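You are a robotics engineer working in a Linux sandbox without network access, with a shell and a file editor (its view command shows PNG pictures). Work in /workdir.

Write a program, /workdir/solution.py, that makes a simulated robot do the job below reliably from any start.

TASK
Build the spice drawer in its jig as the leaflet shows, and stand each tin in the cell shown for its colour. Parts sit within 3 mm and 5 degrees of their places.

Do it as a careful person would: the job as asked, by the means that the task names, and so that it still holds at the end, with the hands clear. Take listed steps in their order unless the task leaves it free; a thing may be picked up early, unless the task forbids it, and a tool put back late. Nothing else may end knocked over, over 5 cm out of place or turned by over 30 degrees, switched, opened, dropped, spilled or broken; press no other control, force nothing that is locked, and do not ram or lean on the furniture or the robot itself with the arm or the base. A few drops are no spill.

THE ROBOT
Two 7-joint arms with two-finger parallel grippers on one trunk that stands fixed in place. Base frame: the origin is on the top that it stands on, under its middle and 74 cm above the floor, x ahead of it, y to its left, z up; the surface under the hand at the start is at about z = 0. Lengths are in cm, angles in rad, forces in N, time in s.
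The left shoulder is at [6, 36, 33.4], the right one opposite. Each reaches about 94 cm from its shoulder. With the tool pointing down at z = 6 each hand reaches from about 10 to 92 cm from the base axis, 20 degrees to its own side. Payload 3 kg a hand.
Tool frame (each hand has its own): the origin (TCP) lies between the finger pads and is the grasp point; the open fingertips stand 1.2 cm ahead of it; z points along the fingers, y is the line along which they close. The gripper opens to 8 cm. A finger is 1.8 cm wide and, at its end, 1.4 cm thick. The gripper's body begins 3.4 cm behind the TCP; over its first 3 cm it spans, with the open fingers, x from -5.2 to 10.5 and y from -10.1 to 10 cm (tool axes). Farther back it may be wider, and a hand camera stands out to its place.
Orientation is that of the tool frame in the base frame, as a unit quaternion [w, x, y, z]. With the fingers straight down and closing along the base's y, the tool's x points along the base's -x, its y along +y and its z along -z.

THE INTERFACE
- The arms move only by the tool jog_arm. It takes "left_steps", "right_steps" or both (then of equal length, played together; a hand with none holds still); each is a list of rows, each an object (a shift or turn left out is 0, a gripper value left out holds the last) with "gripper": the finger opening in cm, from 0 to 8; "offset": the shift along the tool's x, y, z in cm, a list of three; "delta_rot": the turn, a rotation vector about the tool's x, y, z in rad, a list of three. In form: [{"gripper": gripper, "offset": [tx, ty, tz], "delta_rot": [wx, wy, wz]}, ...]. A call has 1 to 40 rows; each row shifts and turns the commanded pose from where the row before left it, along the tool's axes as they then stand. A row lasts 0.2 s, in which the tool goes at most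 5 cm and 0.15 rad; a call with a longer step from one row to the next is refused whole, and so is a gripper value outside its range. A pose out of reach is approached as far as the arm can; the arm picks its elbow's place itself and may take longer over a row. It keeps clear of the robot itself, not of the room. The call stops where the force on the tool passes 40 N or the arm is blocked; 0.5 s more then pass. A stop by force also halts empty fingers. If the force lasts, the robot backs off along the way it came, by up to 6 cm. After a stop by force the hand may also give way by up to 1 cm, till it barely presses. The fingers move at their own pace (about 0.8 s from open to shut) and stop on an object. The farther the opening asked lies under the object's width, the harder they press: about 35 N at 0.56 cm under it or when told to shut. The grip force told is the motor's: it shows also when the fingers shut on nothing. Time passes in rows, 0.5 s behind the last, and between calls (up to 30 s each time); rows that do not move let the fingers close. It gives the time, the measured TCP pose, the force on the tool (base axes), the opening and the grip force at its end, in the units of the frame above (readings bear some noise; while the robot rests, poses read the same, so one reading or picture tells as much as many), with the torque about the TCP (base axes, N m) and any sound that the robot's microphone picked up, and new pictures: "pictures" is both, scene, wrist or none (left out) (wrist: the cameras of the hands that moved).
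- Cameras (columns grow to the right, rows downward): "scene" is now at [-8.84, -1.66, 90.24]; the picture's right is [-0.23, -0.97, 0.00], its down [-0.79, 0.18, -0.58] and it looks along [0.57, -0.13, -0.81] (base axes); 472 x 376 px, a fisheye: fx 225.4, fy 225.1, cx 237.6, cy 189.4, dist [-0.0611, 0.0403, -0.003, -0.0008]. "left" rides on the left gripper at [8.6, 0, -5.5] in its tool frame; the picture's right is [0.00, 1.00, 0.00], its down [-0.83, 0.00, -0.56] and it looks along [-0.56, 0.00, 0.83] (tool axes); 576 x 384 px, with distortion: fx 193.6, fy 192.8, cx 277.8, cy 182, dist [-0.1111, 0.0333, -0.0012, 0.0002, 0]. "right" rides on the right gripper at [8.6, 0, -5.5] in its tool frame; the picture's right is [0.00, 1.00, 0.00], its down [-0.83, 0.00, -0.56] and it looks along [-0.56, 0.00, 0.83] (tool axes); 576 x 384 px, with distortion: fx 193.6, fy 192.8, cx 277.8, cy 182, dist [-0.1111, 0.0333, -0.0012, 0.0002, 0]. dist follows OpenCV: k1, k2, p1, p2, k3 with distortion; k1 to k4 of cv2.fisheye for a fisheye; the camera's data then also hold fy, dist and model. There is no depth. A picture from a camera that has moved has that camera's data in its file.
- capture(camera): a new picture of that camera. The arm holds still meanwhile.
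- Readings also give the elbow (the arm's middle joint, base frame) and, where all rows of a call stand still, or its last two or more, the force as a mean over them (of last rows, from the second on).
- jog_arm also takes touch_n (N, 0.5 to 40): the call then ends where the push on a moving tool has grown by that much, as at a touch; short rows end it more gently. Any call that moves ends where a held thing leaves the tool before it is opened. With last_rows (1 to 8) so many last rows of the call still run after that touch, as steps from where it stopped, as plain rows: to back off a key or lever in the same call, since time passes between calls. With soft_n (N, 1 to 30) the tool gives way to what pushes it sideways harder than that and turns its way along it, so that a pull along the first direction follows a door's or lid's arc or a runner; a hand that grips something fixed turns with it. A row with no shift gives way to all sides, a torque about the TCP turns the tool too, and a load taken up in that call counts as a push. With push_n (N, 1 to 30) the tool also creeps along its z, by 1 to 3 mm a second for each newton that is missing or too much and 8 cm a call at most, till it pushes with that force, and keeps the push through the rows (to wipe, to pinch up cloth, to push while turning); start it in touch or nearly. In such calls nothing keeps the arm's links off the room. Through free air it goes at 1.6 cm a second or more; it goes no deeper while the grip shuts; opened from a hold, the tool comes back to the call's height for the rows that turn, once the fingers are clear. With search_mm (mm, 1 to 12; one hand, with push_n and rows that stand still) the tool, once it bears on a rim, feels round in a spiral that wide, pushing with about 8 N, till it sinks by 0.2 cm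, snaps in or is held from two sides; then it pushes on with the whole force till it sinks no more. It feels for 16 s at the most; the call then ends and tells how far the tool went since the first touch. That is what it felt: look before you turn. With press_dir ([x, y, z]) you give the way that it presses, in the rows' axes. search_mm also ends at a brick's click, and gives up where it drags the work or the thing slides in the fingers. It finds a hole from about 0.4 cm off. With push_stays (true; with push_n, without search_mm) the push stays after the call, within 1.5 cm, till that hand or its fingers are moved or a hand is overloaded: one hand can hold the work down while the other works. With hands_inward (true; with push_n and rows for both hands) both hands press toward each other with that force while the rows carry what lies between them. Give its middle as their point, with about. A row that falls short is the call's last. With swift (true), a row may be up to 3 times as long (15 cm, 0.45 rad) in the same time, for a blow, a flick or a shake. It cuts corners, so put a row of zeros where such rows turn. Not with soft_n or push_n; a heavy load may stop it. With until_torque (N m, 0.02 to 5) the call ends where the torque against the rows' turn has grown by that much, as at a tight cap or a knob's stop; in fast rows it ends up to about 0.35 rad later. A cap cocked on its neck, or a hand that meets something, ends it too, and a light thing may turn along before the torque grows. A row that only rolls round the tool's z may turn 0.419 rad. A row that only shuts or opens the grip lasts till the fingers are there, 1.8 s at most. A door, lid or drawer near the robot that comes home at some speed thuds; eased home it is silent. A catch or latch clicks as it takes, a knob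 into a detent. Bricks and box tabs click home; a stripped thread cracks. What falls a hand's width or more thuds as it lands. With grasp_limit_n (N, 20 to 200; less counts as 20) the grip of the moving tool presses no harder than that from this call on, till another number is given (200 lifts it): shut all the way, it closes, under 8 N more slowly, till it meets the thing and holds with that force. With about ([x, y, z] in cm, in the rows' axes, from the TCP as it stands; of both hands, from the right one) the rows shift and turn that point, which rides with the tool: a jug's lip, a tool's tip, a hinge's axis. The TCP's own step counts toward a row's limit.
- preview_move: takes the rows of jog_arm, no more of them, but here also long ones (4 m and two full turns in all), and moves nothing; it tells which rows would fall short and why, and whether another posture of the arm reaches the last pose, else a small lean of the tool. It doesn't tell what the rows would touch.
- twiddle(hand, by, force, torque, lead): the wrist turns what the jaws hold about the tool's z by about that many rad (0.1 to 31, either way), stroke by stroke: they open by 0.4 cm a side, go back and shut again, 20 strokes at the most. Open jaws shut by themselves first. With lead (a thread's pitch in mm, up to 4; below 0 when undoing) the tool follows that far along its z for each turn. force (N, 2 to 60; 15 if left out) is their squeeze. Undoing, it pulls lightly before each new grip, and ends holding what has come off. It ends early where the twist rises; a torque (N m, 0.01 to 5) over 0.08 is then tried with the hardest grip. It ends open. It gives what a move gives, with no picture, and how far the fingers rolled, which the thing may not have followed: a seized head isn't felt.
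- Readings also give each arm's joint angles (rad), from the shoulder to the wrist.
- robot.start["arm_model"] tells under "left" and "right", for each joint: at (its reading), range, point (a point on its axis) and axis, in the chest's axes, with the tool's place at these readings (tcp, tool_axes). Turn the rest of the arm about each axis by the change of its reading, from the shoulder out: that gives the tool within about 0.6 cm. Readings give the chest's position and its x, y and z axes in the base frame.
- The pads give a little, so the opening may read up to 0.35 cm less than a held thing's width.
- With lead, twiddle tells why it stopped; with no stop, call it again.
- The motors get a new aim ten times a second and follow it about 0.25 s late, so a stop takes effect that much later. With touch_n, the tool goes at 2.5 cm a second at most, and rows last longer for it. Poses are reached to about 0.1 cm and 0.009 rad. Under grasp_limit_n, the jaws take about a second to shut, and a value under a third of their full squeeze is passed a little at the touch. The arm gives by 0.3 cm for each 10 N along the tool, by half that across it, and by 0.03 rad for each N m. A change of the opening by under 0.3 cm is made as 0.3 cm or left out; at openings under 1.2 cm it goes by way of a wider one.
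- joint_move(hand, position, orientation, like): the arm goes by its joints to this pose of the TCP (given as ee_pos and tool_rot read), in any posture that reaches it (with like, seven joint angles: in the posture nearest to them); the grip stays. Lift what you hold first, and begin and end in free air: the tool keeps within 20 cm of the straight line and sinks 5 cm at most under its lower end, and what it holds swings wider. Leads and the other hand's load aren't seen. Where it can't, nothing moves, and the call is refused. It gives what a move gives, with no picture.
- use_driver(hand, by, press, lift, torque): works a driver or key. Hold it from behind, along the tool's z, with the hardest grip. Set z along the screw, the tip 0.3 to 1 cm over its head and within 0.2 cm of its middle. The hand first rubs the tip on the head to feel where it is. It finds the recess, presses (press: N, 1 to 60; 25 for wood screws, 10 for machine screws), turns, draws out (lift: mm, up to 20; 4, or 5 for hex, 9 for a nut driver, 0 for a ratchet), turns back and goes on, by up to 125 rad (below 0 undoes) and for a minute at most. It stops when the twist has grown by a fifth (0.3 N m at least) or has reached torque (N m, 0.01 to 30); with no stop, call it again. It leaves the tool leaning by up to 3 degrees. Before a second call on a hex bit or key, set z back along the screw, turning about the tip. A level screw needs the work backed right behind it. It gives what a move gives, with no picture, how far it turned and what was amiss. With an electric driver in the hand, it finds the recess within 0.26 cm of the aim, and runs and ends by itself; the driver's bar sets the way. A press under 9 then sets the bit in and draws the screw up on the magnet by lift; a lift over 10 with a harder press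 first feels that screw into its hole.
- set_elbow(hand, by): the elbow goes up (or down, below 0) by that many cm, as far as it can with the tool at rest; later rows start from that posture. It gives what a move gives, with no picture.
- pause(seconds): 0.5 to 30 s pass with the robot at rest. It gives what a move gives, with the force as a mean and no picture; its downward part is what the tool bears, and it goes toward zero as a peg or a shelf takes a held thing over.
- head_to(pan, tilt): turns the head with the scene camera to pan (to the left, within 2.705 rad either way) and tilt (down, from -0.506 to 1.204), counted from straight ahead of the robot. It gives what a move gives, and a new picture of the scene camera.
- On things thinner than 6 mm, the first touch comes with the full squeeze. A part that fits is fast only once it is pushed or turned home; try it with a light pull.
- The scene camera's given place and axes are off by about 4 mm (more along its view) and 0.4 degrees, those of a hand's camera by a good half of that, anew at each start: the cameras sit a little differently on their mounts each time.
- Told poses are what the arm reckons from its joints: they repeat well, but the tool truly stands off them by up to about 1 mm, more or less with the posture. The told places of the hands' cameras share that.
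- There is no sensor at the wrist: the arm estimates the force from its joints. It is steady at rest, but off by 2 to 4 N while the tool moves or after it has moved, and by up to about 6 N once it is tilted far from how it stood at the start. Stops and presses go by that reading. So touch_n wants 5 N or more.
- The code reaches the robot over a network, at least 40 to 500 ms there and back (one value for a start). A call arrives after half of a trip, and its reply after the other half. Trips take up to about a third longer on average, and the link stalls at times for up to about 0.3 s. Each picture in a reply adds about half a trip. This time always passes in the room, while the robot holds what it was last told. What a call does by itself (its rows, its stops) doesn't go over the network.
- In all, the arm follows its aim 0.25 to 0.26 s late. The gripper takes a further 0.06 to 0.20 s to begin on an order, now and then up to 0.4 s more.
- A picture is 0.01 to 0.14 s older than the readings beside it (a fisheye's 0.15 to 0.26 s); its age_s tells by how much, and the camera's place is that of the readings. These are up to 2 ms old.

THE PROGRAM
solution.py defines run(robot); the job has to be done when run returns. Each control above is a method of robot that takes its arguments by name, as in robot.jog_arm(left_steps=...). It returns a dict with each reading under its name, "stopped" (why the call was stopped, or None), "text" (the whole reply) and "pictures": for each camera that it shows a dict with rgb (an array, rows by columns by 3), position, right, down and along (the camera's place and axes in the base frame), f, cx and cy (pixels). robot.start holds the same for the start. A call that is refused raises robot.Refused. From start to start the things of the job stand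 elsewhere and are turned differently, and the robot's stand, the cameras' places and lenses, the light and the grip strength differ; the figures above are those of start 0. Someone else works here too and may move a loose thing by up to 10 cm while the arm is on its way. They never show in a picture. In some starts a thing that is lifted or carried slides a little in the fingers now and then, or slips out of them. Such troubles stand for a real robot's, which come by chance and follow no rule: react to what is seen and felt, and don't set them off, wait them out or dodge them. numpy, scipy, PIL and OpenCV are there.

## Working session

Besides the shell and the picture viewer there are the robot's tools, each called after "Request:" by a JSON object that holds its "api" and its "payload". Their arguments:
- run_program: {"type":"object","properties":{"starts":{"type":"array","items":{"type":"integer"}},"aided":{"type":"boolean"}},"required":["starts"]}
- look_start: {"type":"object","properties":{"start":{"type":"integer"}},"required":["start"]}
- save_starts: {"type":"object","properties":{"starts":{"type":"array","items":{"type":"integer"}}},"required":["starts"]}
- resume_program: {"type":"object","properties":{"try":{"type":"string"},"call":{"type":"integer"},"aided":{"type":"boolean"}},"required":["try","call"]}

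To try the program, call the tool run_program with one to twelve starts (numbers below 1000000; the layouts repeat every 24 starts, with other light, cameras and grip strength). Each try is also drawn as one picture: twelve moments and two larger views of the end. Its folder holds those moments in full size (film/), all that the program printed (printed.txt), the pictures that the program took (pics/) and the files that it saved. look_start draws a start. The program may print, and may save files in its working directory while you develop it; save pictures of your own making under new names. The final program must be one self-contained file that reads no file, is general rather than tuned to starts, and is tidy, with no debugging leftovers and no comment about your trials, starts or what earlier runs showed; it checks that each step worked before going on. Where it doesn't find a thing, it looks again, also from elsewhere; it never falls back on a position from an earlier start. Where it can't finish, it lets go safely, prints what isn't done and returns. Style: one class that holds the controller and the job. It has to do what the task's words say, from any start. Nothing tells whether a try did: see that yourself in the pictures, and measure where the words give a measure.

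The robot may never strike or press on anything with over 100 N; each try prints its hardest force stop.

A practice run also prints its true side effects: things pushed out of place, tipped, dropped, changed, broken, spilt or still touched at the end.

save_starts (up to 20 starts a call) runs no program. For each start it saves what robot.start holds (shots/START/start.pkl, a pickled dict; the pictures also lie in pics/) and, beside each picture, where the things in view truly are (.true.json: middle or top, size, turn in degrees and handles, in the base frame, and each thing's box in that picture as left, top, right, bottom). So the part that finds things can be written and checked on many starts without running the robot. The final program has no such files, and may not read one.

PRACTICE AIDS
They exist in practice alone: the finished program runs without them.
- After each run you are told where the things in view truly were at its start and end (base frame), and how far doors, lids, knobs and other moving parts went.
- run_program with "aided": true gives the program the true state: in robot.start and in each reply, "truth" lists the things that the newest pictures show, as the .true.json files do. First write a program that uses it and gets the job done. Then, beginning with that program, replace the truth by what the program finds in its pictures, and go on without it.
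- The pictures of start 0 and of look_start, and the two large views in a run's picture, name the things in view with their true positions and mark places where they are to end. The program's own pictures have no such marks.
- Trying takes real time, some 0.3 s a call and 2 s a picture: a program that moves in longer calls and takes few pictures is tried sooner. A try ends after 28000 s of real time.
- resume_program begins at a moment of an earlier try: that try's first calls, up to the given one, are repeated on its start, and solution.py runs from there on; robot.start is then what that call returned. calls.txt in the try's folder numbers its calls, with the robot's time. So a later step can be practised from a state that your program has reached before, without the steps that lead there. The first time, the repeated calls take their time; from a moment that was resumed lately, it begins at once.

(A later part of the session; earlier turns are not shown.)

```bash
cd /workdir && ./mk.sh dev/spy.py && wc -l src/*.py && cat src/a_head.py src/f_arms.py
```

```text
   53 src/a_head.py
  300 src/b_vision.py
  119 src/c_kit.py
  119 src/d_tins.py
   30 src/e_leaflet.py
  129 src/f_arms.py
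  215 src/f_fallen.py
   77 src/f_grips.py
  374 src/g_job.py
  273 src/h_boards.py
  198 src/i_tins.py
 1887 total
"""Build the spice drawer in its jig and stand the tins in their cells. Lengths in cm, angles in rad."""
import re
from itertools import islice, product, takewhile
from types import SimpleNamespace as Record

import cv2
import numpy as np
from scipy.ndimage import gaussian_filter, gaussian_filter1d, maximum_filter
from scipy.optimize import linear_sum_assignment
from scipy.spatial import cKDTree
from scipy.spatial.transform import Rotation


# ---------------------------------------------------------------- poses (4 x 4 matrices)

def pose(place=(0, 0, 0), turn=(0, 0, 0)):
    T = np.eye(4)
    T[:3, :3] = cv2.Rodrigues(np.array(turn, float))[0]
    T[:3, 3] = place
    return T


def inverse(T):
    S = np.eye(4)
    S[:3, :3] = T[:3, :3].T
    S[:3, 3] = -T[:3, :3].T @ T[:3, 3]
    return S


def carry(T, points):
    return np.asarray(points, float) @ T[:3, :3].T + T[:3, 3]


def turn_of(T):
    return Rotation.from_matrix(T[:3, :3]).as_rotvec()


def yaw_of(T):
    return float(np.arctan2(-T[0, 1], T[1, 1]))


def wrap(angle):
    return (angle + np.pi) % (2 * np.pi) - np.pi


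def downward(place=(0, 0, 0), yaw=0.0, pitch=0.0, roll=0.0):
    """Tool pose with the fingers down. A positive pitch tips them away from the camera's side, a roll to the left."""
    return pose(place, (0, 0, yaw)) @ pose(turn=(roll, 0, 0)) @ pose(turn=(0, np.pi - pitch, 0))


def shifted(T, by):
    return pose(by) @ T



# ---------------------------------------------------------------- arms, and ways for them

CRUISE = 17.0
MOUNT_ERROR = (0.17, 0.17, 0.17, 0.003, 0.003, 0.003)
ARM_ERROR = (0.05, 0.05, 0.05, 0.0015, 0.0015, 0.0015)
ARM_JITTER = (0.01, 0.01, 0.01, 0.0004, 0.0004, 0.0004)


def make_hand(start, name):
    model, tool = start['arm_model'][name], pose(start[name + '_ee_pos'])
    tool[:3, :3] = Rotation.from_matrix(np.transpose(model['tool_axes'])).as_matrix()
    told = inverse(tool) @ told_pose(start['pictures'][name])
    return Record(name=name, side=1 if name == 'left' else -1, load=None, parked=False, rolled=False, trail=[],
                  told=told, mount=make_frame(told, play=make_play(MOUNT_ERROR)),
                  shoulder=np.add(model['point'][0], start['chest position'])[:2])


def hand_room(opening):
    """The boxes that a hand and its wrist fill, in the tool's frame."""
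    half = opening / 2
    body = [(-3.2, 3.2, -10.3, 10.3, -16, -3.4), (-5.4, 10.8, -2.2, 2.2, -11, -4), (-5.5, 5.5, -5.5, 5.5, -28, -11)]
    fingers = mirrored((-0.9, 0.9, half, half + 1.5, -1.2, 1.2), (-1.1, 1.1, half, half + 2.8, -3.4, -1.2))
    return np.reshape(body + fingers, (-1, 3, 2))


def bounds(points):
    return np.c_[points.min(0), points.max(0)]


def surface(blocks, spacing=1.5):
    """Points all over the tops and sides of some boxes."""
    clouds = []
    for block in blocks:
        points = grid(*[np.linspace(low, high, int((high - low) / spacing) + 2) for low, high in block])
        clouds.append(points[(points == block[:, 1]).any(1) | (points[:, :2] == block[:2, 0]).any(1)])
    return np.concatenate(clouds)


def column(foot, top, radius):
    return np.concatenate([ring(radius, 0, span(3, 0.4)) + centre for centre in np.linspace(foot, top, 12)])


def gap_to(cloud, room, T):
    """The gap between a cloud of points and the boxes of a room at that pose."""
    points = carry(inverse(T), cloud).T.copy()
    return min(np.sqrt((np.maximum(np.maximum(box[:, :1] - points, points - box[:, 1:]), 0) ** 2).sum(0).min())
               for box in room)


def clearance(cloud, room, T):
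    """The same, or the gap to the table if that is less."""
    above = T[2, 3] + (room * T[2, :3, None]).min(2).sum(1).min()
    return min(above, gap_to(cloud, room, T)) if above > 0 else above


def polar(hand, T):
    """A tool pose about the hand's shoulder: radius, bearing, height, yaw off the bearing, pitch, roll."""
    x, y = T[:2, 3] - hand.shoulder
    bearing, middle = np.arctan2(y, x), -hand.side * np.pi / 4
    return np.array([np.hypot(x, y), bearing, T[2, 3], middle + wrap(yaw_of(T) - bearing - middle),
                     np.arctan2(-T[2, 0], -T[2, 2]), np.arcsin(T[2, 1].clip(-1, 1))])


def from_polar(hand, radius, bearing, z, yaw=0.0, pitch=0.0, roll=0.0):
    x, y = hand.shoulder + radius * np.array([np.cos(bearing), np.sin(bearing)])
    return downward((x, y, z), yaw + bearing, pitch, roll)


def strain(hand, T):
    """How awkward a pose is, by the wrist's place and twist: 0 at ease, about 1 at the arm's limits."""
    wrist, twist = carry(T, (0, 0, -20.7)), abs(polar(hand, T)[3] * hand.side + 0.5)
    own = np.linalg.norm(wrist - (*hand.shoulder, 33.4))
    other, mast = (np.linalg.norm(wrist[:2] - place) for place in (hand.shoulder * (1, -1), 0))
    return twist / 20 + max((35 - own) / 9, (own - 70) / 9, (33 - other) / 13, (17 - mast) / 7, (3 - wrist[0]) / 6,
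                            (twist - 1.7) / 1.1, 0)


def sweep(hand, stops):
    """Closely spaced poses through some polar ones."""
    poses = []
    for a, b in zip(stops, stops[1:]):
        count = int(np.ceil(np.linalg.norm((b - a) / (4, 4 / max(a[0], b[0]), 4, 0.13, 0.13, 0.13))))
        poses += [from_polar(hand, *stop) for stop in np.linspace(a, b, count + 1)[1:]]
    return poses


def porch(hand, stop):
    """For a polar pose between the two arms' feet or near the other arm's: the one in front of the robot by which it
    is entered and left."""
    T = from_polar(hand, *stop)
    x, y, _ = T[:3, 3]
    if x < 20 and abs(y) < 30:
        return polar(hand, shifted(T, (28 - x, np.clip(y, -10, 10) - y, 0)))
    return polar(hand, shifted(T, (36 - x, 6 * hand.side, 0))) if x < 32 and y * hand.side < -16 else stop


def ways(hand, start, goal, room, cloud, height=CRUISE):
    """Ways up, around the shoulder and down again on which the room stays clear of the cloud."""
    a, b = polar(hand, start), polar(hand, goal)
    for z, radius in product((height, height + 8, 40), (None, 48, 36, 60)):
        over_a, over_b = (np.r_[p[:2], max(p[2], z), p[3:]] for p in (a, b))
        out_a, out_b = (porch(hand, p) for p in (over_a, over_b)) if apart(start, goal)[0] > 6 else (over_a, over_b)
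        inner = [np.r_[radius, p[1:4], 0, 0] for p in (out_a, out_b) if radius]
        across = sweep(hand, [over_a, out_a, *inner, out_b, over_b])
        down = sweep(hand, [over_b, b])[:-1] + [goal]
        margin = min([1.2] + [clearance(cloud, room, T) - 0.1 for T in across[:1] + across[-1:]])
        if margin > 0 and all(clearance(cloud, room, T) > gap for part, gap in ((down, 0), (across, margin)) for T in part):
            yield sweep(hand, [a, over_a]) + across + down


def rows_through(poses, step=4.5, turn=0.14):
    """The rows of jog_arm that lead from the first pose through the others, each making up for the last's rounding."""
    rows, reached = [], poses[0]
    for a, b in zip(poses, poses[1:]):
        change = inverse(a) @ b
        shift, spin = change[:3, 3], turn_of(change)
        count = int(max(np.linalg.norm(shift) / step, np.linalg.norm(spin) / turn)) + 1
        for part in np.linspace(0, 1, count + 1)[1:]:
            change = inverse(reached) @ a @ pose(part * shift, part * spin)
            rows.append({'offset': change[:3, 3].round(2).tolist(), 'delta_rot': turn_of(change).round(3).tolist()})
            reached = reached @ pose(*rows[-1].values())
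    return rows


def apart(A, B):
    """How far two poses differ: in place, and in turn."""
    return np.linalg.norm(A[:3, 3] - B[:3, 3]), np.linalg.norm(turn_of(inverse(A) @ B))
```

```bash
cd /workdir && cat src/g_job.py
```

```text
# ---------------------------------------------------------------- the job

SEATED = (0.04, 0.04, 0.02, 0.004, 0.001, 0.002)
RACKED = (0.3, 0.1, 0.03, 0.02, 0, 0.003)
HELD = (0.12, 0.01, 0.1, 0.001, 0.002, 0.001)
NUDGES = [(0, 0), (0, 0), (0.08, 0), (-0.08, 0), (0, 0.08), (0, -0.08)]
ROOMY, TIGHT = Record(slack=1.8, gap=0.5), Record(slack=0.8, gap=0.1)
HANDOVER = downward((46, 5, 27), 1.9, np.pi / 2)
LOOKOUTS = [(0, 0), (-6, 5), (0, -20), (0, 20), (-18, 0), (14, 0), (-14, -30), (10, -38)]
MOST_STEPS = 20


class Job:
    """The controller and the job. A step that goes wrong raises RuntimeError, and leaves noted what is where."""

    def __init__(self, robot):
        self.robot, self.now = robot, robot.start
        self.left, self.right = self.hands = [make_hand(robot.start, name) for name in ('left', 'right')]
        self.jig, self.page, self.discs, self.fixtures = None, None, None, []
        self.boards = make_boards()
        self.tins = [make_tin(f'tin for cell {k + 1}', cell) for k, cell in enumerate(CELLS)]

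    # ------------------------------------------------------------ what is where

    def tool(self, hand):
        w, *axis = self.now[hand.name + '_tool_rot']
        return pose(self.now[hand.name + '_ee_pos'], Rotation.from_quat([*axis, w]).as_rotvec())

    def width(self, hand):
        return self.now[hand.name + '_width']

    def holder(self, thing):
        return next((hand for hand in self.hands if hand.load is thing), None)

    def pose_of(self, thing):
        hand = self.holder(thing)
        return self.tool(hand) @ relative(thing.frame) if hand else world(thing.frame)

    def put(self, thing, frame, hand=None):
        """Note where a thing is now: in the room, or in that hand."""
        if self.holder(thing):
            self.holder(thing).load = None
        if hand:
            hand.load = thing
        thing.frame = frame

    def lose(self, thing, why):
        thing.lost, thing.done, thing.astray = self.pose_of(thing), False, True
        self.put(thing, None)
        raise RuntimeError(f'the {thing.name} {why}')

    def scenery(self, *spared):
        """The frames of all that is known to stand about."""
        spared += (self.left.load, self.right.load)
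        frames = [thing.frame for thing in self.boards + self.tins if not any(thing is other for other in spared)]
        return [frame for frame in [self.jig, self.page, *self.fixtures, *frames] if frame]

    def built(self):
        return [self.jig] + [board.frame for board in self.boards if board.done]

    def obstacles(self, *spared, spacing=1.5):
        """Points on the robot's trunk and on the scenery; the leaflet gets a wide berth."""
        clouds = [column((0, 0, 0), (0, 0, 4), 8), column((0, 0, 0), (-4, 0, 40), 4)]
        clouds += [column((6, y, 0), (6, y, 33), 7) for y in (-36, 36)]
        for frame in self.scenery(*spared):
            blocks = frame.shape.blocks + ((-1, 1) if frame is self.page else 0)
            clouds.append(carry(world(frame), TIN_SURFACE if frame.shape is TIN else surface(blocks, spacing)))
        return np.concatenate(clouds)

    def room(self, hand):
        """The boxes that a hand and its load fill."""
        room = hand_room(self.width(hand))
        if hand.load:
            corners = grid(*bounds(surface(hand.load.shape.blocks, 99)))
            room = np.r_[room, [bounds(carry(relative(hand.load.frame), corners))]]
        return room

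    # ------------------------------------------------------------ moving

    def jog(self, hand, rows, **options):
        """Play the rows as far as the arm reaches. Tells whether nothing stopped it."""
        hand.parked = False
        for first in range(0, len(rows), 40):
            self.now = self.robot.jog_arm(**{hand.name + '_steps': rows[first:first + 40]}, **options)
            for each in self.hands:
                if each.load and (self.width(each) < 0.3 or each is hand and 'left the tool' in str(self.now['stopped'])):
                    self.lose(each.load, 'has slipped out of the fingers')
            if self.now['stopped'] or 'out of reach' in self.now['text']:
                break
        return not self.now['stopped']

    def move(self, hand, *poses, step=4.5, **options):
        return self.jog(hand, rows_through([self.tool(hand), *poses], step), **options)

    def slide(self, hand, by, step=2.0, **options):
        return self.move(hand, shifted(self.tool(hand), by), step=step, **options)

    def to_height(self, hand, z, step=2.0, **options):
        return self.slide(hand, (0, 0, z - self.tool(hand)[2, 3]), step, **options)

    def grip(self, hand, opening):
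        self.jog(hand, [{'gripper': float(min(opening, 8))}])
        return self.width(hand)

    def release(self, hand, opening, lift=5):
        self.grip(hand, opening)
        self.move(hand, raised(self.tool(hand), lift), step=1.5)

    def can_follow(self, hand, poses, slack):
        """Whether the arm reaches the last of these poses, and misses no more than a few high ones by that slack."""
        poses = [self.tool(hand)] + poses[::-(len(poses) // 41 + 1)][::-1]
        try:
            text = self.robot.preview_move(**{hand.name + '_steps': rows_through(poses, 400, 7)})['text']
        except self.robot.Refused:
            return False
        miss = re.search(r'fall short: row ([\d, ]+).*?short by ([\d.]+) cm', text)
        if miss and float(miss[2]) < slack:
            rows = [int(row) for row in miss[1].split(',')]
            return len(rows) < 2.5 * slack and all(poses[row][2, 3] > 13 for row in rows) and rows[-1] < len(poses) - 2
        return 'fall short' not in text

    def other(self, hand):
        return self.right if hand is self.left else self.left

    def way_to(self, hand, goal, height=CRUISE, tries=12, then=(), slack=1.2):
        """A clear way to the goal that the arm can follow, and from which it can go on to more poses. Or None.

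        From an awkward pose it may begin by going back the way that the hand came."""
        room, cloud, other, leads = self.room(hand), self.obstacles(), self.other(hand), [[]]
        if other.load:
            cloud = np.r_[cloud, carry(self.tool(other), surface(self.room(other)))]
        if strain(hand, self.tool(hand)) > 0.4:
            back = list(takewhile(lambda T: clearance(cloud, room, T) > 0.1, hand.trail[::-1]))
            leads += [back[:len(back) * k // 3] for k in (1, 2) if len(back) > 5]
        for lead in leads:
            for way in islice(ways(hand, lead[-1] if lead else self.tool(hand), goal, room, cloud, height), tries):
                if self.can_follow(hand, [*lead, *way, *then], slack):
                    return lead + way
        return None

    def make_room_for(self, hand):
        other = self.other(hand)
        if self.jig and not other.parked and not other.load:
            self.park(other)

    def follow(self, hand, way):
        """Follow a way. Where the arm falls short of a pose on it, go on with the next ones."""
        if not way:
            raise RuntimeError(f'the {hand.name} hand finds no way')
        hand.trail, rest = [], way
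        while rest:
            if not self.move(hand, *rest):
                raise RuntimeError(f'the {hand.name} arm was stopped on its way')
            misses = np.array([apart(self.tool(hand), T) for T in rest]) / (0.3, 0.02)
            arrived = misses[-1].max() < 1 or len(rest) == 1
            rest = [] if arrived else rest[misses.sum(1).argmin() + 2:] or rest[-1:]
        hand.trail = way
        if misses[-1].max() > 1.8:
            raise RuntimeError(f'the {hand.name} hand does not get to its goal')

    def travel(self, hand, goal, height=CRUISE):
        self.make_room_for(hand)
        self.follow(hand, self.way_to(hand, goal, height))

    def park(self, hand):
        if not hand.parked:
            goal, height = downward((30, 62 * hand.side, 35), 0.5 * hand.side), CRUISE if self.page else 33
            self.follow(hand, self.way_to(hand, goal, height) or self.way_to(hand, goal, height, slack=8))
            hand.parked = True

    def approach(self, hand, thing, grip, opening):
        """Bring the open hand over a grip that wasn't tried on the thing yet. Tells whether it got there."""
        if any(each is hand and np.all(np.less(apart(grip, T), (0.5, 0.1))) for each, T in thing.tried):
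            return False
        thing.tried.append((hand, grip))
        self.make_room_for(hand)
        way = self.way_to(hand, raised(grip, 5), tries=2, then=[grip])
        if way:
            self.grip(hand, opening)
            self.follow(hand, way)
        return bool(way)

    def clasp(self, hand, thing, grip, width, before=None):
        """Feel down into a grip and shut the fingers. If they don't find the thing there, back off; it is lost."""
        opening, before = self.width(hand), raised(grip, 2.3) if before is None else before
        self.move(hand, before)
        self.move(hand, grip, step=0.5, touch_n=10)
        if apart(self.tool(hand), grip)[0] < 0.4 and abs(self.grip(hand, 0) - width) < 0.35:
            return
        self.grip(hand, opening)
        self.move(hand, before, step=1)
        if self.holder(thing):
            raise RuntimeError(f'the {hand.name} hand does not get hold of the {thing.name}')
        self.lose(thing, 'is not between the fingers')

    def take(self, hand, thing, grip, width, held):
        """Clasp a thing that is to sit in the hand like that, and note how it does."""
        self.clasp(hand, thing, grip, width)
        short = (inverse(self.tool(hand)) @ grip)[:3, 3] * (1, 0, 1)
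        self.put(thing, make_frame(shifted(held, short), shape=thing.shape), hand)

    # ------------------------------------------------------------ looking

    def look(self, hand, error=ARM_JITTER):
        picture = self.robot.capture(camera=hand.name)['pictures'][hand.name]
        tool = make_frame(told_pose(picture) @ inverse(hand.told), play=make_play(error),
                          shape=gripper_shape(max(self.width(hand), 0.1)))
        return make_view(picture, make_frame(hand.mount.local, tool, hand.mount.play), tool)

    def look_from(self, hand, goal, height=CRUISE):
        self.travel(hand, goal, height)
        return self.look(hand, ARM_ERROR)

    def look_around(self, point):
        """Views down on a place from four sides, by the hand that gets there more easily."""
        def goals(hand):
            radius, bearing = polar(hand, pose(point))[:2]
            radius = radius.clip(29, 62)
            return [from_polar(hand, radius + out, bearing + across / radius, 21, -across / 40, pitch)
                    for out, across, pitch in ((1.8, -11, -0.1), (1.8, 4, -0.1), (11, 11, -0.6), (11, -4, -0.6))]

        hand = min(self.hands, key=lambda h: sum(strain(h, T) for T in goals(h)) + 0.3 * h.parked
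                   + abs(polar(h, pose(point))[0] - 45) / 20)
        self.make_room_for(hand)
        self.grip(hand, 0)
        views = []
        for goal in goals(hand):
            options = (self.way_to(hand, shifted(goal, by), 21, 3) for by in ((0, 0, 0), (-3, 0, 7), (-9, 0, 2)))
            if way := next(filter(None, options), None):
                self.follow(hand, way)
                views.append(self.look(hand, ARM_ERROR))
        return views

    def stage(self, views, bodies, tin_shape=TIN):
        """Have the views match these bodies; the rest of the scenery only hides them."""
        screens = [frame for frame in self.scenery() if not any(frame is body for body in bodies)]
        for view in views:
            view.bodies = [facing(view, body, tin_shape) if body.shape is TIN else body for body in bodies]
            view.screens = screens + ([view.tool] if view.tool else [])

    def at_jig(self, x, y, z, yaw=0.0, pitch=0.0):
        return downward((*carry(world(self.jig), (x, y, 0))[:2], z), yaw_of(world(self.jig)) + yaw, pitch)

    def match_around(self, thing, point):
        """The likeliest pose of a lost thing around a point on the table, and how sure it is."""
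        views, front = self.look_around((*point, 0)), make_frame(pose(), self.jig, shape=FRONT)
        if len(views) < 2:
            return thing.lost, 0.0
        self.stage(views, [])
        for view in views:
            view.screens = [front, make_frame(pose(), shape=TRUNK)] + view.screens
        return best_match(views, thing, np.r_[point, 3], [front] + [board.frame for board in self.boards if board.frame])

    def locate(self, thing):
        """Look for a lost thing where it was lost, and then farther off."""
        for offset in LOOKOUTS:
            point = thing.lost[:2, 3] + offset
            T, merit = self.match_around(thing, point)
            middle = (T @ middle_of(thing))[:2, 3]
            if merit > LIKELY and np.linalg.norm(middle - point) > (9 if merit > SURE else 3):
                closer = self.match_around(thing, middle)
                T, merit = closer if closer[1] > min(SURE, merit - 0.1) else (T, merit)
            if merit > SURE:
                return self.put(thing, make_frame(tidied(T) if thing.shape is TIN else T, shape=thing.shape))
        thing.steps += MOST_STEPS // 2
        raise RuntimeError(f'the {thing.name} is not found')

    # ------------------------------------------------------------ the survey

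    def overview(self, aside):
        """Views of the whole table: by the head, with both arms out of its way, and by the hands from high up."""
        self.park(self.right)
        self.park(self.left)
        picture = self.robot.capture(camera='scene')['pictures']['scene']
        views = [make_view(picture, make_frame(told_pose(picture), play=make_play((0.4, 0.4, 0.5, 0.005, 0.005, 0.005))))]
        for hand, places in ((self.right, [(38, -48), (56, -42), (54, -12), (33, -15)]), (self.left, [(33, 10)])):
            self.park(self.other(hand))
            self.grip(hand, 0)
            views += [self.look_from(hand, downward((x - abs(aside) / 3, y + aside, 33), 0, -0.44), 33) for x, y in places]
        return views

    def find_jig(self, views):
        jig = make_frame(pose((30, 5, 0)), play=make_play((1, 1, 0, 0, 0, 0.05)), shape=DRAWER)
        views = [views[0], *views[-2:]]
        self.jig, self.page, self.fixtures = None, None, []
        for board in self.boards:
            board.frame = None
        self.stage(views, [jig])
        search(views, jig, grid(span(14, 0.6), span(35, 0.6), [0], [0], [0], span(0.18, 0.06)), 1.6)
        search(views[1:], jig, grid(span(2, 0.25), span(2, 0.25), [0], [0], [0], span(0.06, 0.02)))
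        fit(views[1:], [jig.play])
        if found_share(jig) < 0.45:
            raise RuntimeError('the jig is not found')
        rebase(jig)
        self.jig, self.fixtures = jig, [make_frame(pose(), jig, shape=shape) for shape in (RACK, FITTINGS)]
        for board in self.boards:
            self.rack(board, board.racked[0, 3])

    def find_leaflet(self, views):
        foot = make_frame(world(self.jig) @ pose((25, 0, 0)), play=make_play((1, 1, 0, 0, 0, 0.05)))
        self.page = make_frame(pose(turn=(0, PAGE_LEAN, 0)), foot, make_play((0, 0, 0.3, 0, 0.02, 0)), PAGE)
        self.stage(views, [self.page])
        search(views, self.page, grid(span(6, 0.5), span(6, 0.5), [0], [0], [0], span(0.15, 0.025)), 2, foot)
        fit(views, [foot.play, self.page.play], (8, 6, 4, 3, 2))
        if found_share(self.page) < 0.4:
            raise RuntimeError('the leaflet is not found')

    def read_leaflet(self, views):
        foot = self.page.parent
        close = self.look_from(self.left, downward(carry(world(foot), (-6, -11, 15)), yaw_of(world(foot)), 0.26))
        self.stage(views + [close], [self.page])
        fit(views + [close], [foot.play, self.page.play])
        self.discs = disc_colours(close, self.page)

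    def calibrate(self, views):
        """Find how the cameras sit on their mounts from how the drawer looks from several sides."""
        close = []
        for hand, places in ((self.right, [(10, -14, 14, 0.3), (9, -6, 14, 1.57), (12, -8, 20, 0.9, -0.17)]),
                             (self.left, [(10, -14, 14), (9, -2, 14, 0.87), (14, 0, 22, 0, -0.17), (9, 6, 14, -1.57)])):
            self.grip(hand, 8)
            goals = [self.at_jig(*place) for place in places]
            close += [self.look_from(hand, goal) for goal in goals if strain(hand, goal) < 0.9]
        wrists = views[1:] + close
        self.stage(views + close, [self.jig])
        for view in close:
            rebase(self.jig)
            supposed = self.jig.local
            search([view], self.jig, grid(span(0.7, 0.1), span(0.7, 0.1), span(0.4, 0.1), [0], [0], [0]), 1.0)
            view.tool.play.off[:3] = (supposed - self.jig.local)[:3, 3] @ view.tool.local[:3, :3]
            self.jig.local = supposed
        mounts = [self.left.mount, self.right.mount]
        fit(wrists, [frame.play for frame in [self.jig] + mounts + [view.tool for view in wrists]], (4, 3, 3, 2))
        if found_share(self.jig) < 0.5:
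            raise RuntimeError('the drawer does not look as it should')
        fit(views[:1], [views[0].camera.play])
        rebase(self.jig, (0.15, 0.15, 0.07, 0.002, 0.002, 0.004))
        for hand in self.hands:
            hand.mount = make_frame(relative(hand.mount), play=make_play((0.08, 0.04, 0.04, 0.0015, 0.0015, 0.0015)))

    def find_tins(self, views):
        """Find the tins, and tell by their colours which is which."""
        self.stage(views, [])
        feet, scores = tin_map(views, np.arange(-6, 76, 0.4), np.arange(-68, 40, 0.4))
        for frame, taken in ((self.jig, [(-4, 22, -19, 19, -1, 1), (-8, 23, 19, 46, -1, 1)]),
                             (self.page.parent, [(-1, 18, -22, 22, -1, 1)]),
                             (make_frame(pose()), [(-9, 8, -7, 7, -1, 1)] + mirrored((-9, 13, 27, 45, -1, 1)))):
            scores[within(carry(inverse(world(frame)), feet), np.reshape(taken, (-1, 3, 2)))] = 0
        guesses = peaks(feet, scores, len(self.tins) + 2)
        frames = [make_frame(pose(foot), play=make_play((0.5, 0.5, 0, 0, 0, 0)), shape=TIN) for foot, _ in guesses]
        self.stage(views[1:], frames)
        fit(views[1:], [frame.play for frame in frames])
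        merits = [score + found_share(*[v.bodies[k] for v in views[1:]]) / 2 for k, (_, score) in enumerate(guesses)]
        frames = [frames[k] for k in np.argsort(merits)[::-1][:len(self.tins)] if merits[k] > 0.55]
        if len(frames) < len(self.tins):
            raise RuntimeError('not all tins are found')
        self.stage(views, frames)
        seen, shown = tints([[tin_colour(view, frame) for frame in frames] for view in views]), tints([self.discs])
        if np.isnan(seen).any():
            raise RuntimeError('not all tins show their colour')
        for tin, choice in zip(self.tins, linear_sum_assignment(((shown[:, None] - seen) ** 2).sum(-1))[1]):
            tin.frame = frames[choice]
            for view in views[1:]:
                note_colours(view, tin)

    def survey(self, aside):
        views = self.overview(aside)
        self.find_jig(views)
        self.find_leaflet(views)
        self.calibrate(views)
        self.read_leaflet(views)
        self.find_tins(views)
```

```bash
cd /workdir && cat src/i_tins.py
```

```text
    # ------------------------------------------------------------ tins

    def cell_of(self, tin):
        return carry(world(self.jig), (*tin.cell, FLOOR))

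    def rests(self, hand, hold, spot, cloud, most):
        """The poses in which the hand has room to set a tin down on that spot."""
        room = TIGHT if spot[2] > FLOOR / 2 else ROOMY
        return grips_about(hand, pose(spot), hold.rest, cloud, hold.width + room.slack, room.gap, most)

    def tin_grips(self, tin, *spared):
        """The hands, holds, grips and openings that have room at a tin; first those that will do in its cell too."""
        T, cloud = world(tin.frame), self.obstacles(tin, *spared, spacing=0.7)
        first = TIGHT if T[2, 3] > FLOOR / 2 else ROOMY
        plans = [(most, first, CAP_HOLDS, True) for most in (0.35, 0.6) if stands(T)]
        plans += product((0.6, 1.15), (ROOMY, TIGHT), (CAP_HOLDS, BODY_HOLDS), [False])
        for most, room, holds, direct in plans:
            for hold, hand in product(holds, sorted(self.hands[::-1], key=lambda hand: hand.parked)):
                if not direct or next(self.rests(hand, hold, self.cell_of(tin), cloud, most), None) is not None:
                    opening = min(hold.width + room.slack, 8)
                    for grip in islice(grips_about(hand, T, hold.local, cloud, opening, room.gap, most), 6):
                        yield hand, hold, grip, opening

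    def go_to_tin(self, tin):
        """Bring a hand over the tin. Gives hand and grip, or None."""
        for hand, tin.hold, grip, opening in self.tin_grips(tin):
            if self.approach(hand, tin, grip, opening):
                return hand, grip
        return tin.tried.clear()

    def blocker(self, tin):
        """The loose tin that is most in the way at this one, if any is near."""
        gaps = [(apart(world(t.frame), world(tin.frame))[0], t) for t in self.tins if t is not tin and t.frame and not t.done]
        near = [t for gap, t in sorted(gaps, key=lambda entry: entry[0]) if gap < 16]
        return max(near, key=lambda t: len(list(islice(self.tin_grips(tin, t), 8))), default=None)

    def free_spots(self, tin):
        """Places on the table beside the jig from which an upright hand can take the tin on to its cell with ease."""
        def effort(hand, spot):
            return strain(hand, from_polar(hand, *polar(hand, pose(spot))[:2], 7))

        spots = carry(world(self.jig), grid(np.arange(-6, 22, 2), np.arange(-50, -24, 2), [0]))
        gaps = cKDTree(self.obstacles()[:, :2]).query(spots[:, :2])[0]
        hands = [hand for hand in self.hands if effort(hand, self.cell_of(tin)) < 0.7]
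        efforts = np.array([min([1] + [effort(hand, spot) for hand in hands]) for spot in spots])
        return [spots[k] for k in np.argsort(20 * efforts - gaps.clip(0, 12)) if gaps[k] > 4.5 and efforts[k] < 0.4]

    def lies_handy(self, T, cloud):
        """Whether a tin that lies as T can be taken by its cap with ease."""
        return any(True for hand, hold in product(self.hands, CAP_HOLDS)
                   for _ in grips_about(hand, T, hold.local, cloud, hold.width + ROOMY.slack, ROOMY.gap, 0.3))

    def sight_tin(self, hand, tin, reach, built=()):
        """See exactly where a tin stands that is thought to be under the hand."""
        view, foot = self.look(hand), world(tin.frame)[:3, 3]
        tin.frame = make_frame(pose(foot), play=make_play((0.3, 0.3, 0.05, 0, 0, 0)), shape=TIN)
        self.stage([view], [tin.frame], NEAR_TIN)
        search([view], view.bodies[0], grid(span(reach, 0.1), span(reach, 0.1), [0], [0], [0], [0]), 1.0, tin.frame)
        self.stage([view], [tin.frame, *built], NEAR_TIN)
        fit([view], [frame.play for frame in (tin.frame, *built)], (3, 2))
        self.stage([view], [tin.frame], NEAR_TIN)
        if edge_merit([view]) < (0.15 if built else 0.3):
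            tin.frame = make_frame(pose(foot), shape=TIN)
            self.lose(tin, 'is not where it stood')
        note_colours(view, tin)
        return (world(tin.frame)[:3, 3] - foot) * (1, 1, 0)

    def carry_tin(self, hand, tin, spots):
        """Carry the held tin over the first of these spots at which its hold will do. Gives that spot."""
        def rests(spot, most):
            return islice((rest for rest in self.rests(hand, tin.hold, spot, cloud, 0.9 if spot[2] > FLOOR / 2 else most)
                           if tin.hold.stands or self.lies_handy(rest @ tin.frame.local, cloud)), 3)

        cloud = self.obstacles(spacing=0.7)
        for spot, rest in islice(((s, rest) for most in (0.4, 0.9) for s in spots for rest in rests(s, most)), 24):
            if way := self.way_to(hand, shifted(rest, (0, 0, 6.5)), 16.5, 6, [rest]):
                self.follow(hand, way)
                return spot
        raise RuntimeError(f'the {tin.name} cannot be carried anywhere')

    def set_tin(self, hand, tin, spot):
        """Set the held tin down on the spot beneath it: its cell, or one on the table."""
        level, in_cell = self.tool(hand), spot[2] > FLOOR / 2
        if in_cell:
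            view = self.look(hand)
            self.stage([view], self.built())
            view.screens.append(make_frame(tin.frame.local, view.tool, shape=TIN))
            fit([view], [frame.play for frame in self.built()])
            spot = self.cell_of(tin)
        goal = shifted(level, spot - (level @ tin.frame.local @ tin.hold.local @ inverse(tin.hold.rest))[:3, 3])
        self.move(hand, shifted(goal, (0, 0, 6)), step=0.25)
        if self.move(hand, shifted(goal, (0, 0, 1.2)), step=0.5, touch_n=10):
            self.move(hand, shifted(goal, (0, 0, -0.9)), step=0.2, touch_n=7)
        if self.tool(hand)[2, 3] > goal[2, 3] + 1.5:
            self.move(hand, level, step=1)
            raise RuntimeError(f'the {tin.name} does not come down on its place')
        self.put(tin, make_frame(pose(spot) if tin.hold.stands else self.pose_of(tin), shape=TIN))
        tin.tried.clear()
        self.release(hand, tin.hold.width + (TIGHT if in_cell else ROOMY).slack)
        if not tin.hold.stands:
            self.lose(tin, 'lies on the table and may have rolled')

    def centre_tin(self, hand, tin):
        """See that the tin under the hand stands in the middle of its cell, and shift it there if not."""
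        for limit in (0.14, 0.16, 0.19, 0.22, 0.25):
            self.sight_tin(hand, tin, 0.5, self.built())
            foot = world(tin.frame)[:3, 3]
            miss = (self.cell_of(tin) - foot) * (1, 1, 0)
            tin.done = np.linalg.norm(miss) < limit
            if tin.done:
                return tin.tried.clear()
            grip = pose(foot, (0, 0, yaw_of(self.tool(hand)))) @ tin.hold.local
            self.take(hand, tin, grip, tin.hold.width, inverse(tin.hold.local))
            self.move(hand, *[shifted(self.tool(hand), miss * part + (0, 0, up)) for part, up in
                              ((0, 0.4), (1, 0.6), (1, -0.2))], step=0.15, touch_n=10)
            self.put(tin, make_frame(pose(self.cell_of(tin)), shape=TIN))
            self.release(hand, tin.hold.width + TIGHT.slack)
        raise RuntimeError(f'the {tin.name} does not stay in the middle of its cell')

    def move_tin(self, tin, aside=False):
        """Bring a tin one step on: into its cell or, if that can't be or isn't wanted yet, to a free spot."""
        hand, spots = self.holder(tin), self.free_spots(tin)
        if hand:
            spots = spots[tin.steps % 3 * 5:] or spots
        else:
            found, T = self.go_to_tin(tin), world(tin.frame)
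            if not found:
                near = None if aside else self.blocker(tin)
                if not near:
                    self.lose(tin, 'is where no hand can take it')
                return self.move_tin(near, aside=True)
            hand, grip = found
            if stands(T) and np.linalg.norm(T[:3, 3] - self.cell_of(tin)) < 0.8:
                return self.centre_tin(hand, tin)
            if stands(T):
                grip, spots = shifted(grip, self.sight_tin(hand, tin, 1.6)), [self.cell_of(tin)][aside:] + spots
            self.take(hand, tin, grip, tin.hold.width, inverse(tin.hold.local))
            if not stands(T):
                self.move(hand, raised(self.tool(hand), 5), step=0.6)
        spot = self.carry_tin(hand, tin, spots)
        self.set_tin(hand, tin, spot)
        if spot[2] > FLOOR / 2:
            self.centre_tin(hand, tin)

    def inspect(self):
        """Look over the filled drawer. A tin that doesn't show in the middle of its cell isn't done."""
        views = self.look_around(carry(world(self.jig), (11, 0, 0)))
        frames = [make_frame(pose(self.cell_of(tin)), play=make_play((0.3, 0.3, 0, 0, 0, 0)), shape=TIN) for tin in self.tins]
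        for tin, frame in zip(self.tins, frames):
            self.put(tin, frame)
        self.stage(views, frames + self.built())
        fit(views, [frame.play for frame in frames + self.built() + [view.tool for view in views]], (5, 4, 3, 2))
        for k, tin in enumerate(self.tins):
            miss = (world(tin.frame)[:3, 3] - self.cell_of(tin))[:2]
            tin.done = np.linalg.norm(miss) < 0.22 and found_share(*[view.bodies[k] for view in views]) > 0.3

    # ------------------------------------------------------------ the whole

    def attempt(self, step, *arguments):
        """Take a step. Tells whether it went well, and prints why not."""
        try:
            step(*arguments)
        except (RuntimeError, self.robot.Refused) as trouble:
            print(f'Trouble: {trouble}.')
            return False
        return True

    def work(self):
        """Work on what is in hand or lost, else on the first thing that isn't done. Tells whether all get done."""
        things = self.boards + self.tins
        while thing := next(iter([t for t in things if self.holder(t) or not t.frame] + [t for t in things if not t.done]), None):
            thing.steps += 1
            if thing.steps > MOST_STEPS:
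                return False
            self.attempt(self.unroll, self.right)
            self.attempt(self.locate if not thing.frame else self.move_tin if thing.shape is TIN else self.mount_board, thing)
        return True

    def clear_away(self, hand):
        """Park a hand. What it still holds is first lowered till it rests on something."""
        if hand.load:
            self.to_height(hand, 2, 0.3, touch_n=8)
            self.put(hand.load, None)
            self.release(hand, self.width(hand) + 1.5, 8)
        self.park(hand)

    def run(self):
        if any(self.attempt(self.survey, aside) for aside in (0, 5, -4)) and self.work():
            self.attempt(self.inspect)
            self.work()
        for hand in sorted(self.hands, key=lambda hand: hand.parked):
            self.attempt(self.clear_away, hand)
        missing = [thing.name for thing in self.boards + self.tins if not thing.done]
        print('Not done: ' + ', '.join(missing) + '.' if missing else 'The drawer is built and filled.')


def run(robot):
    Job(robot).run()
```

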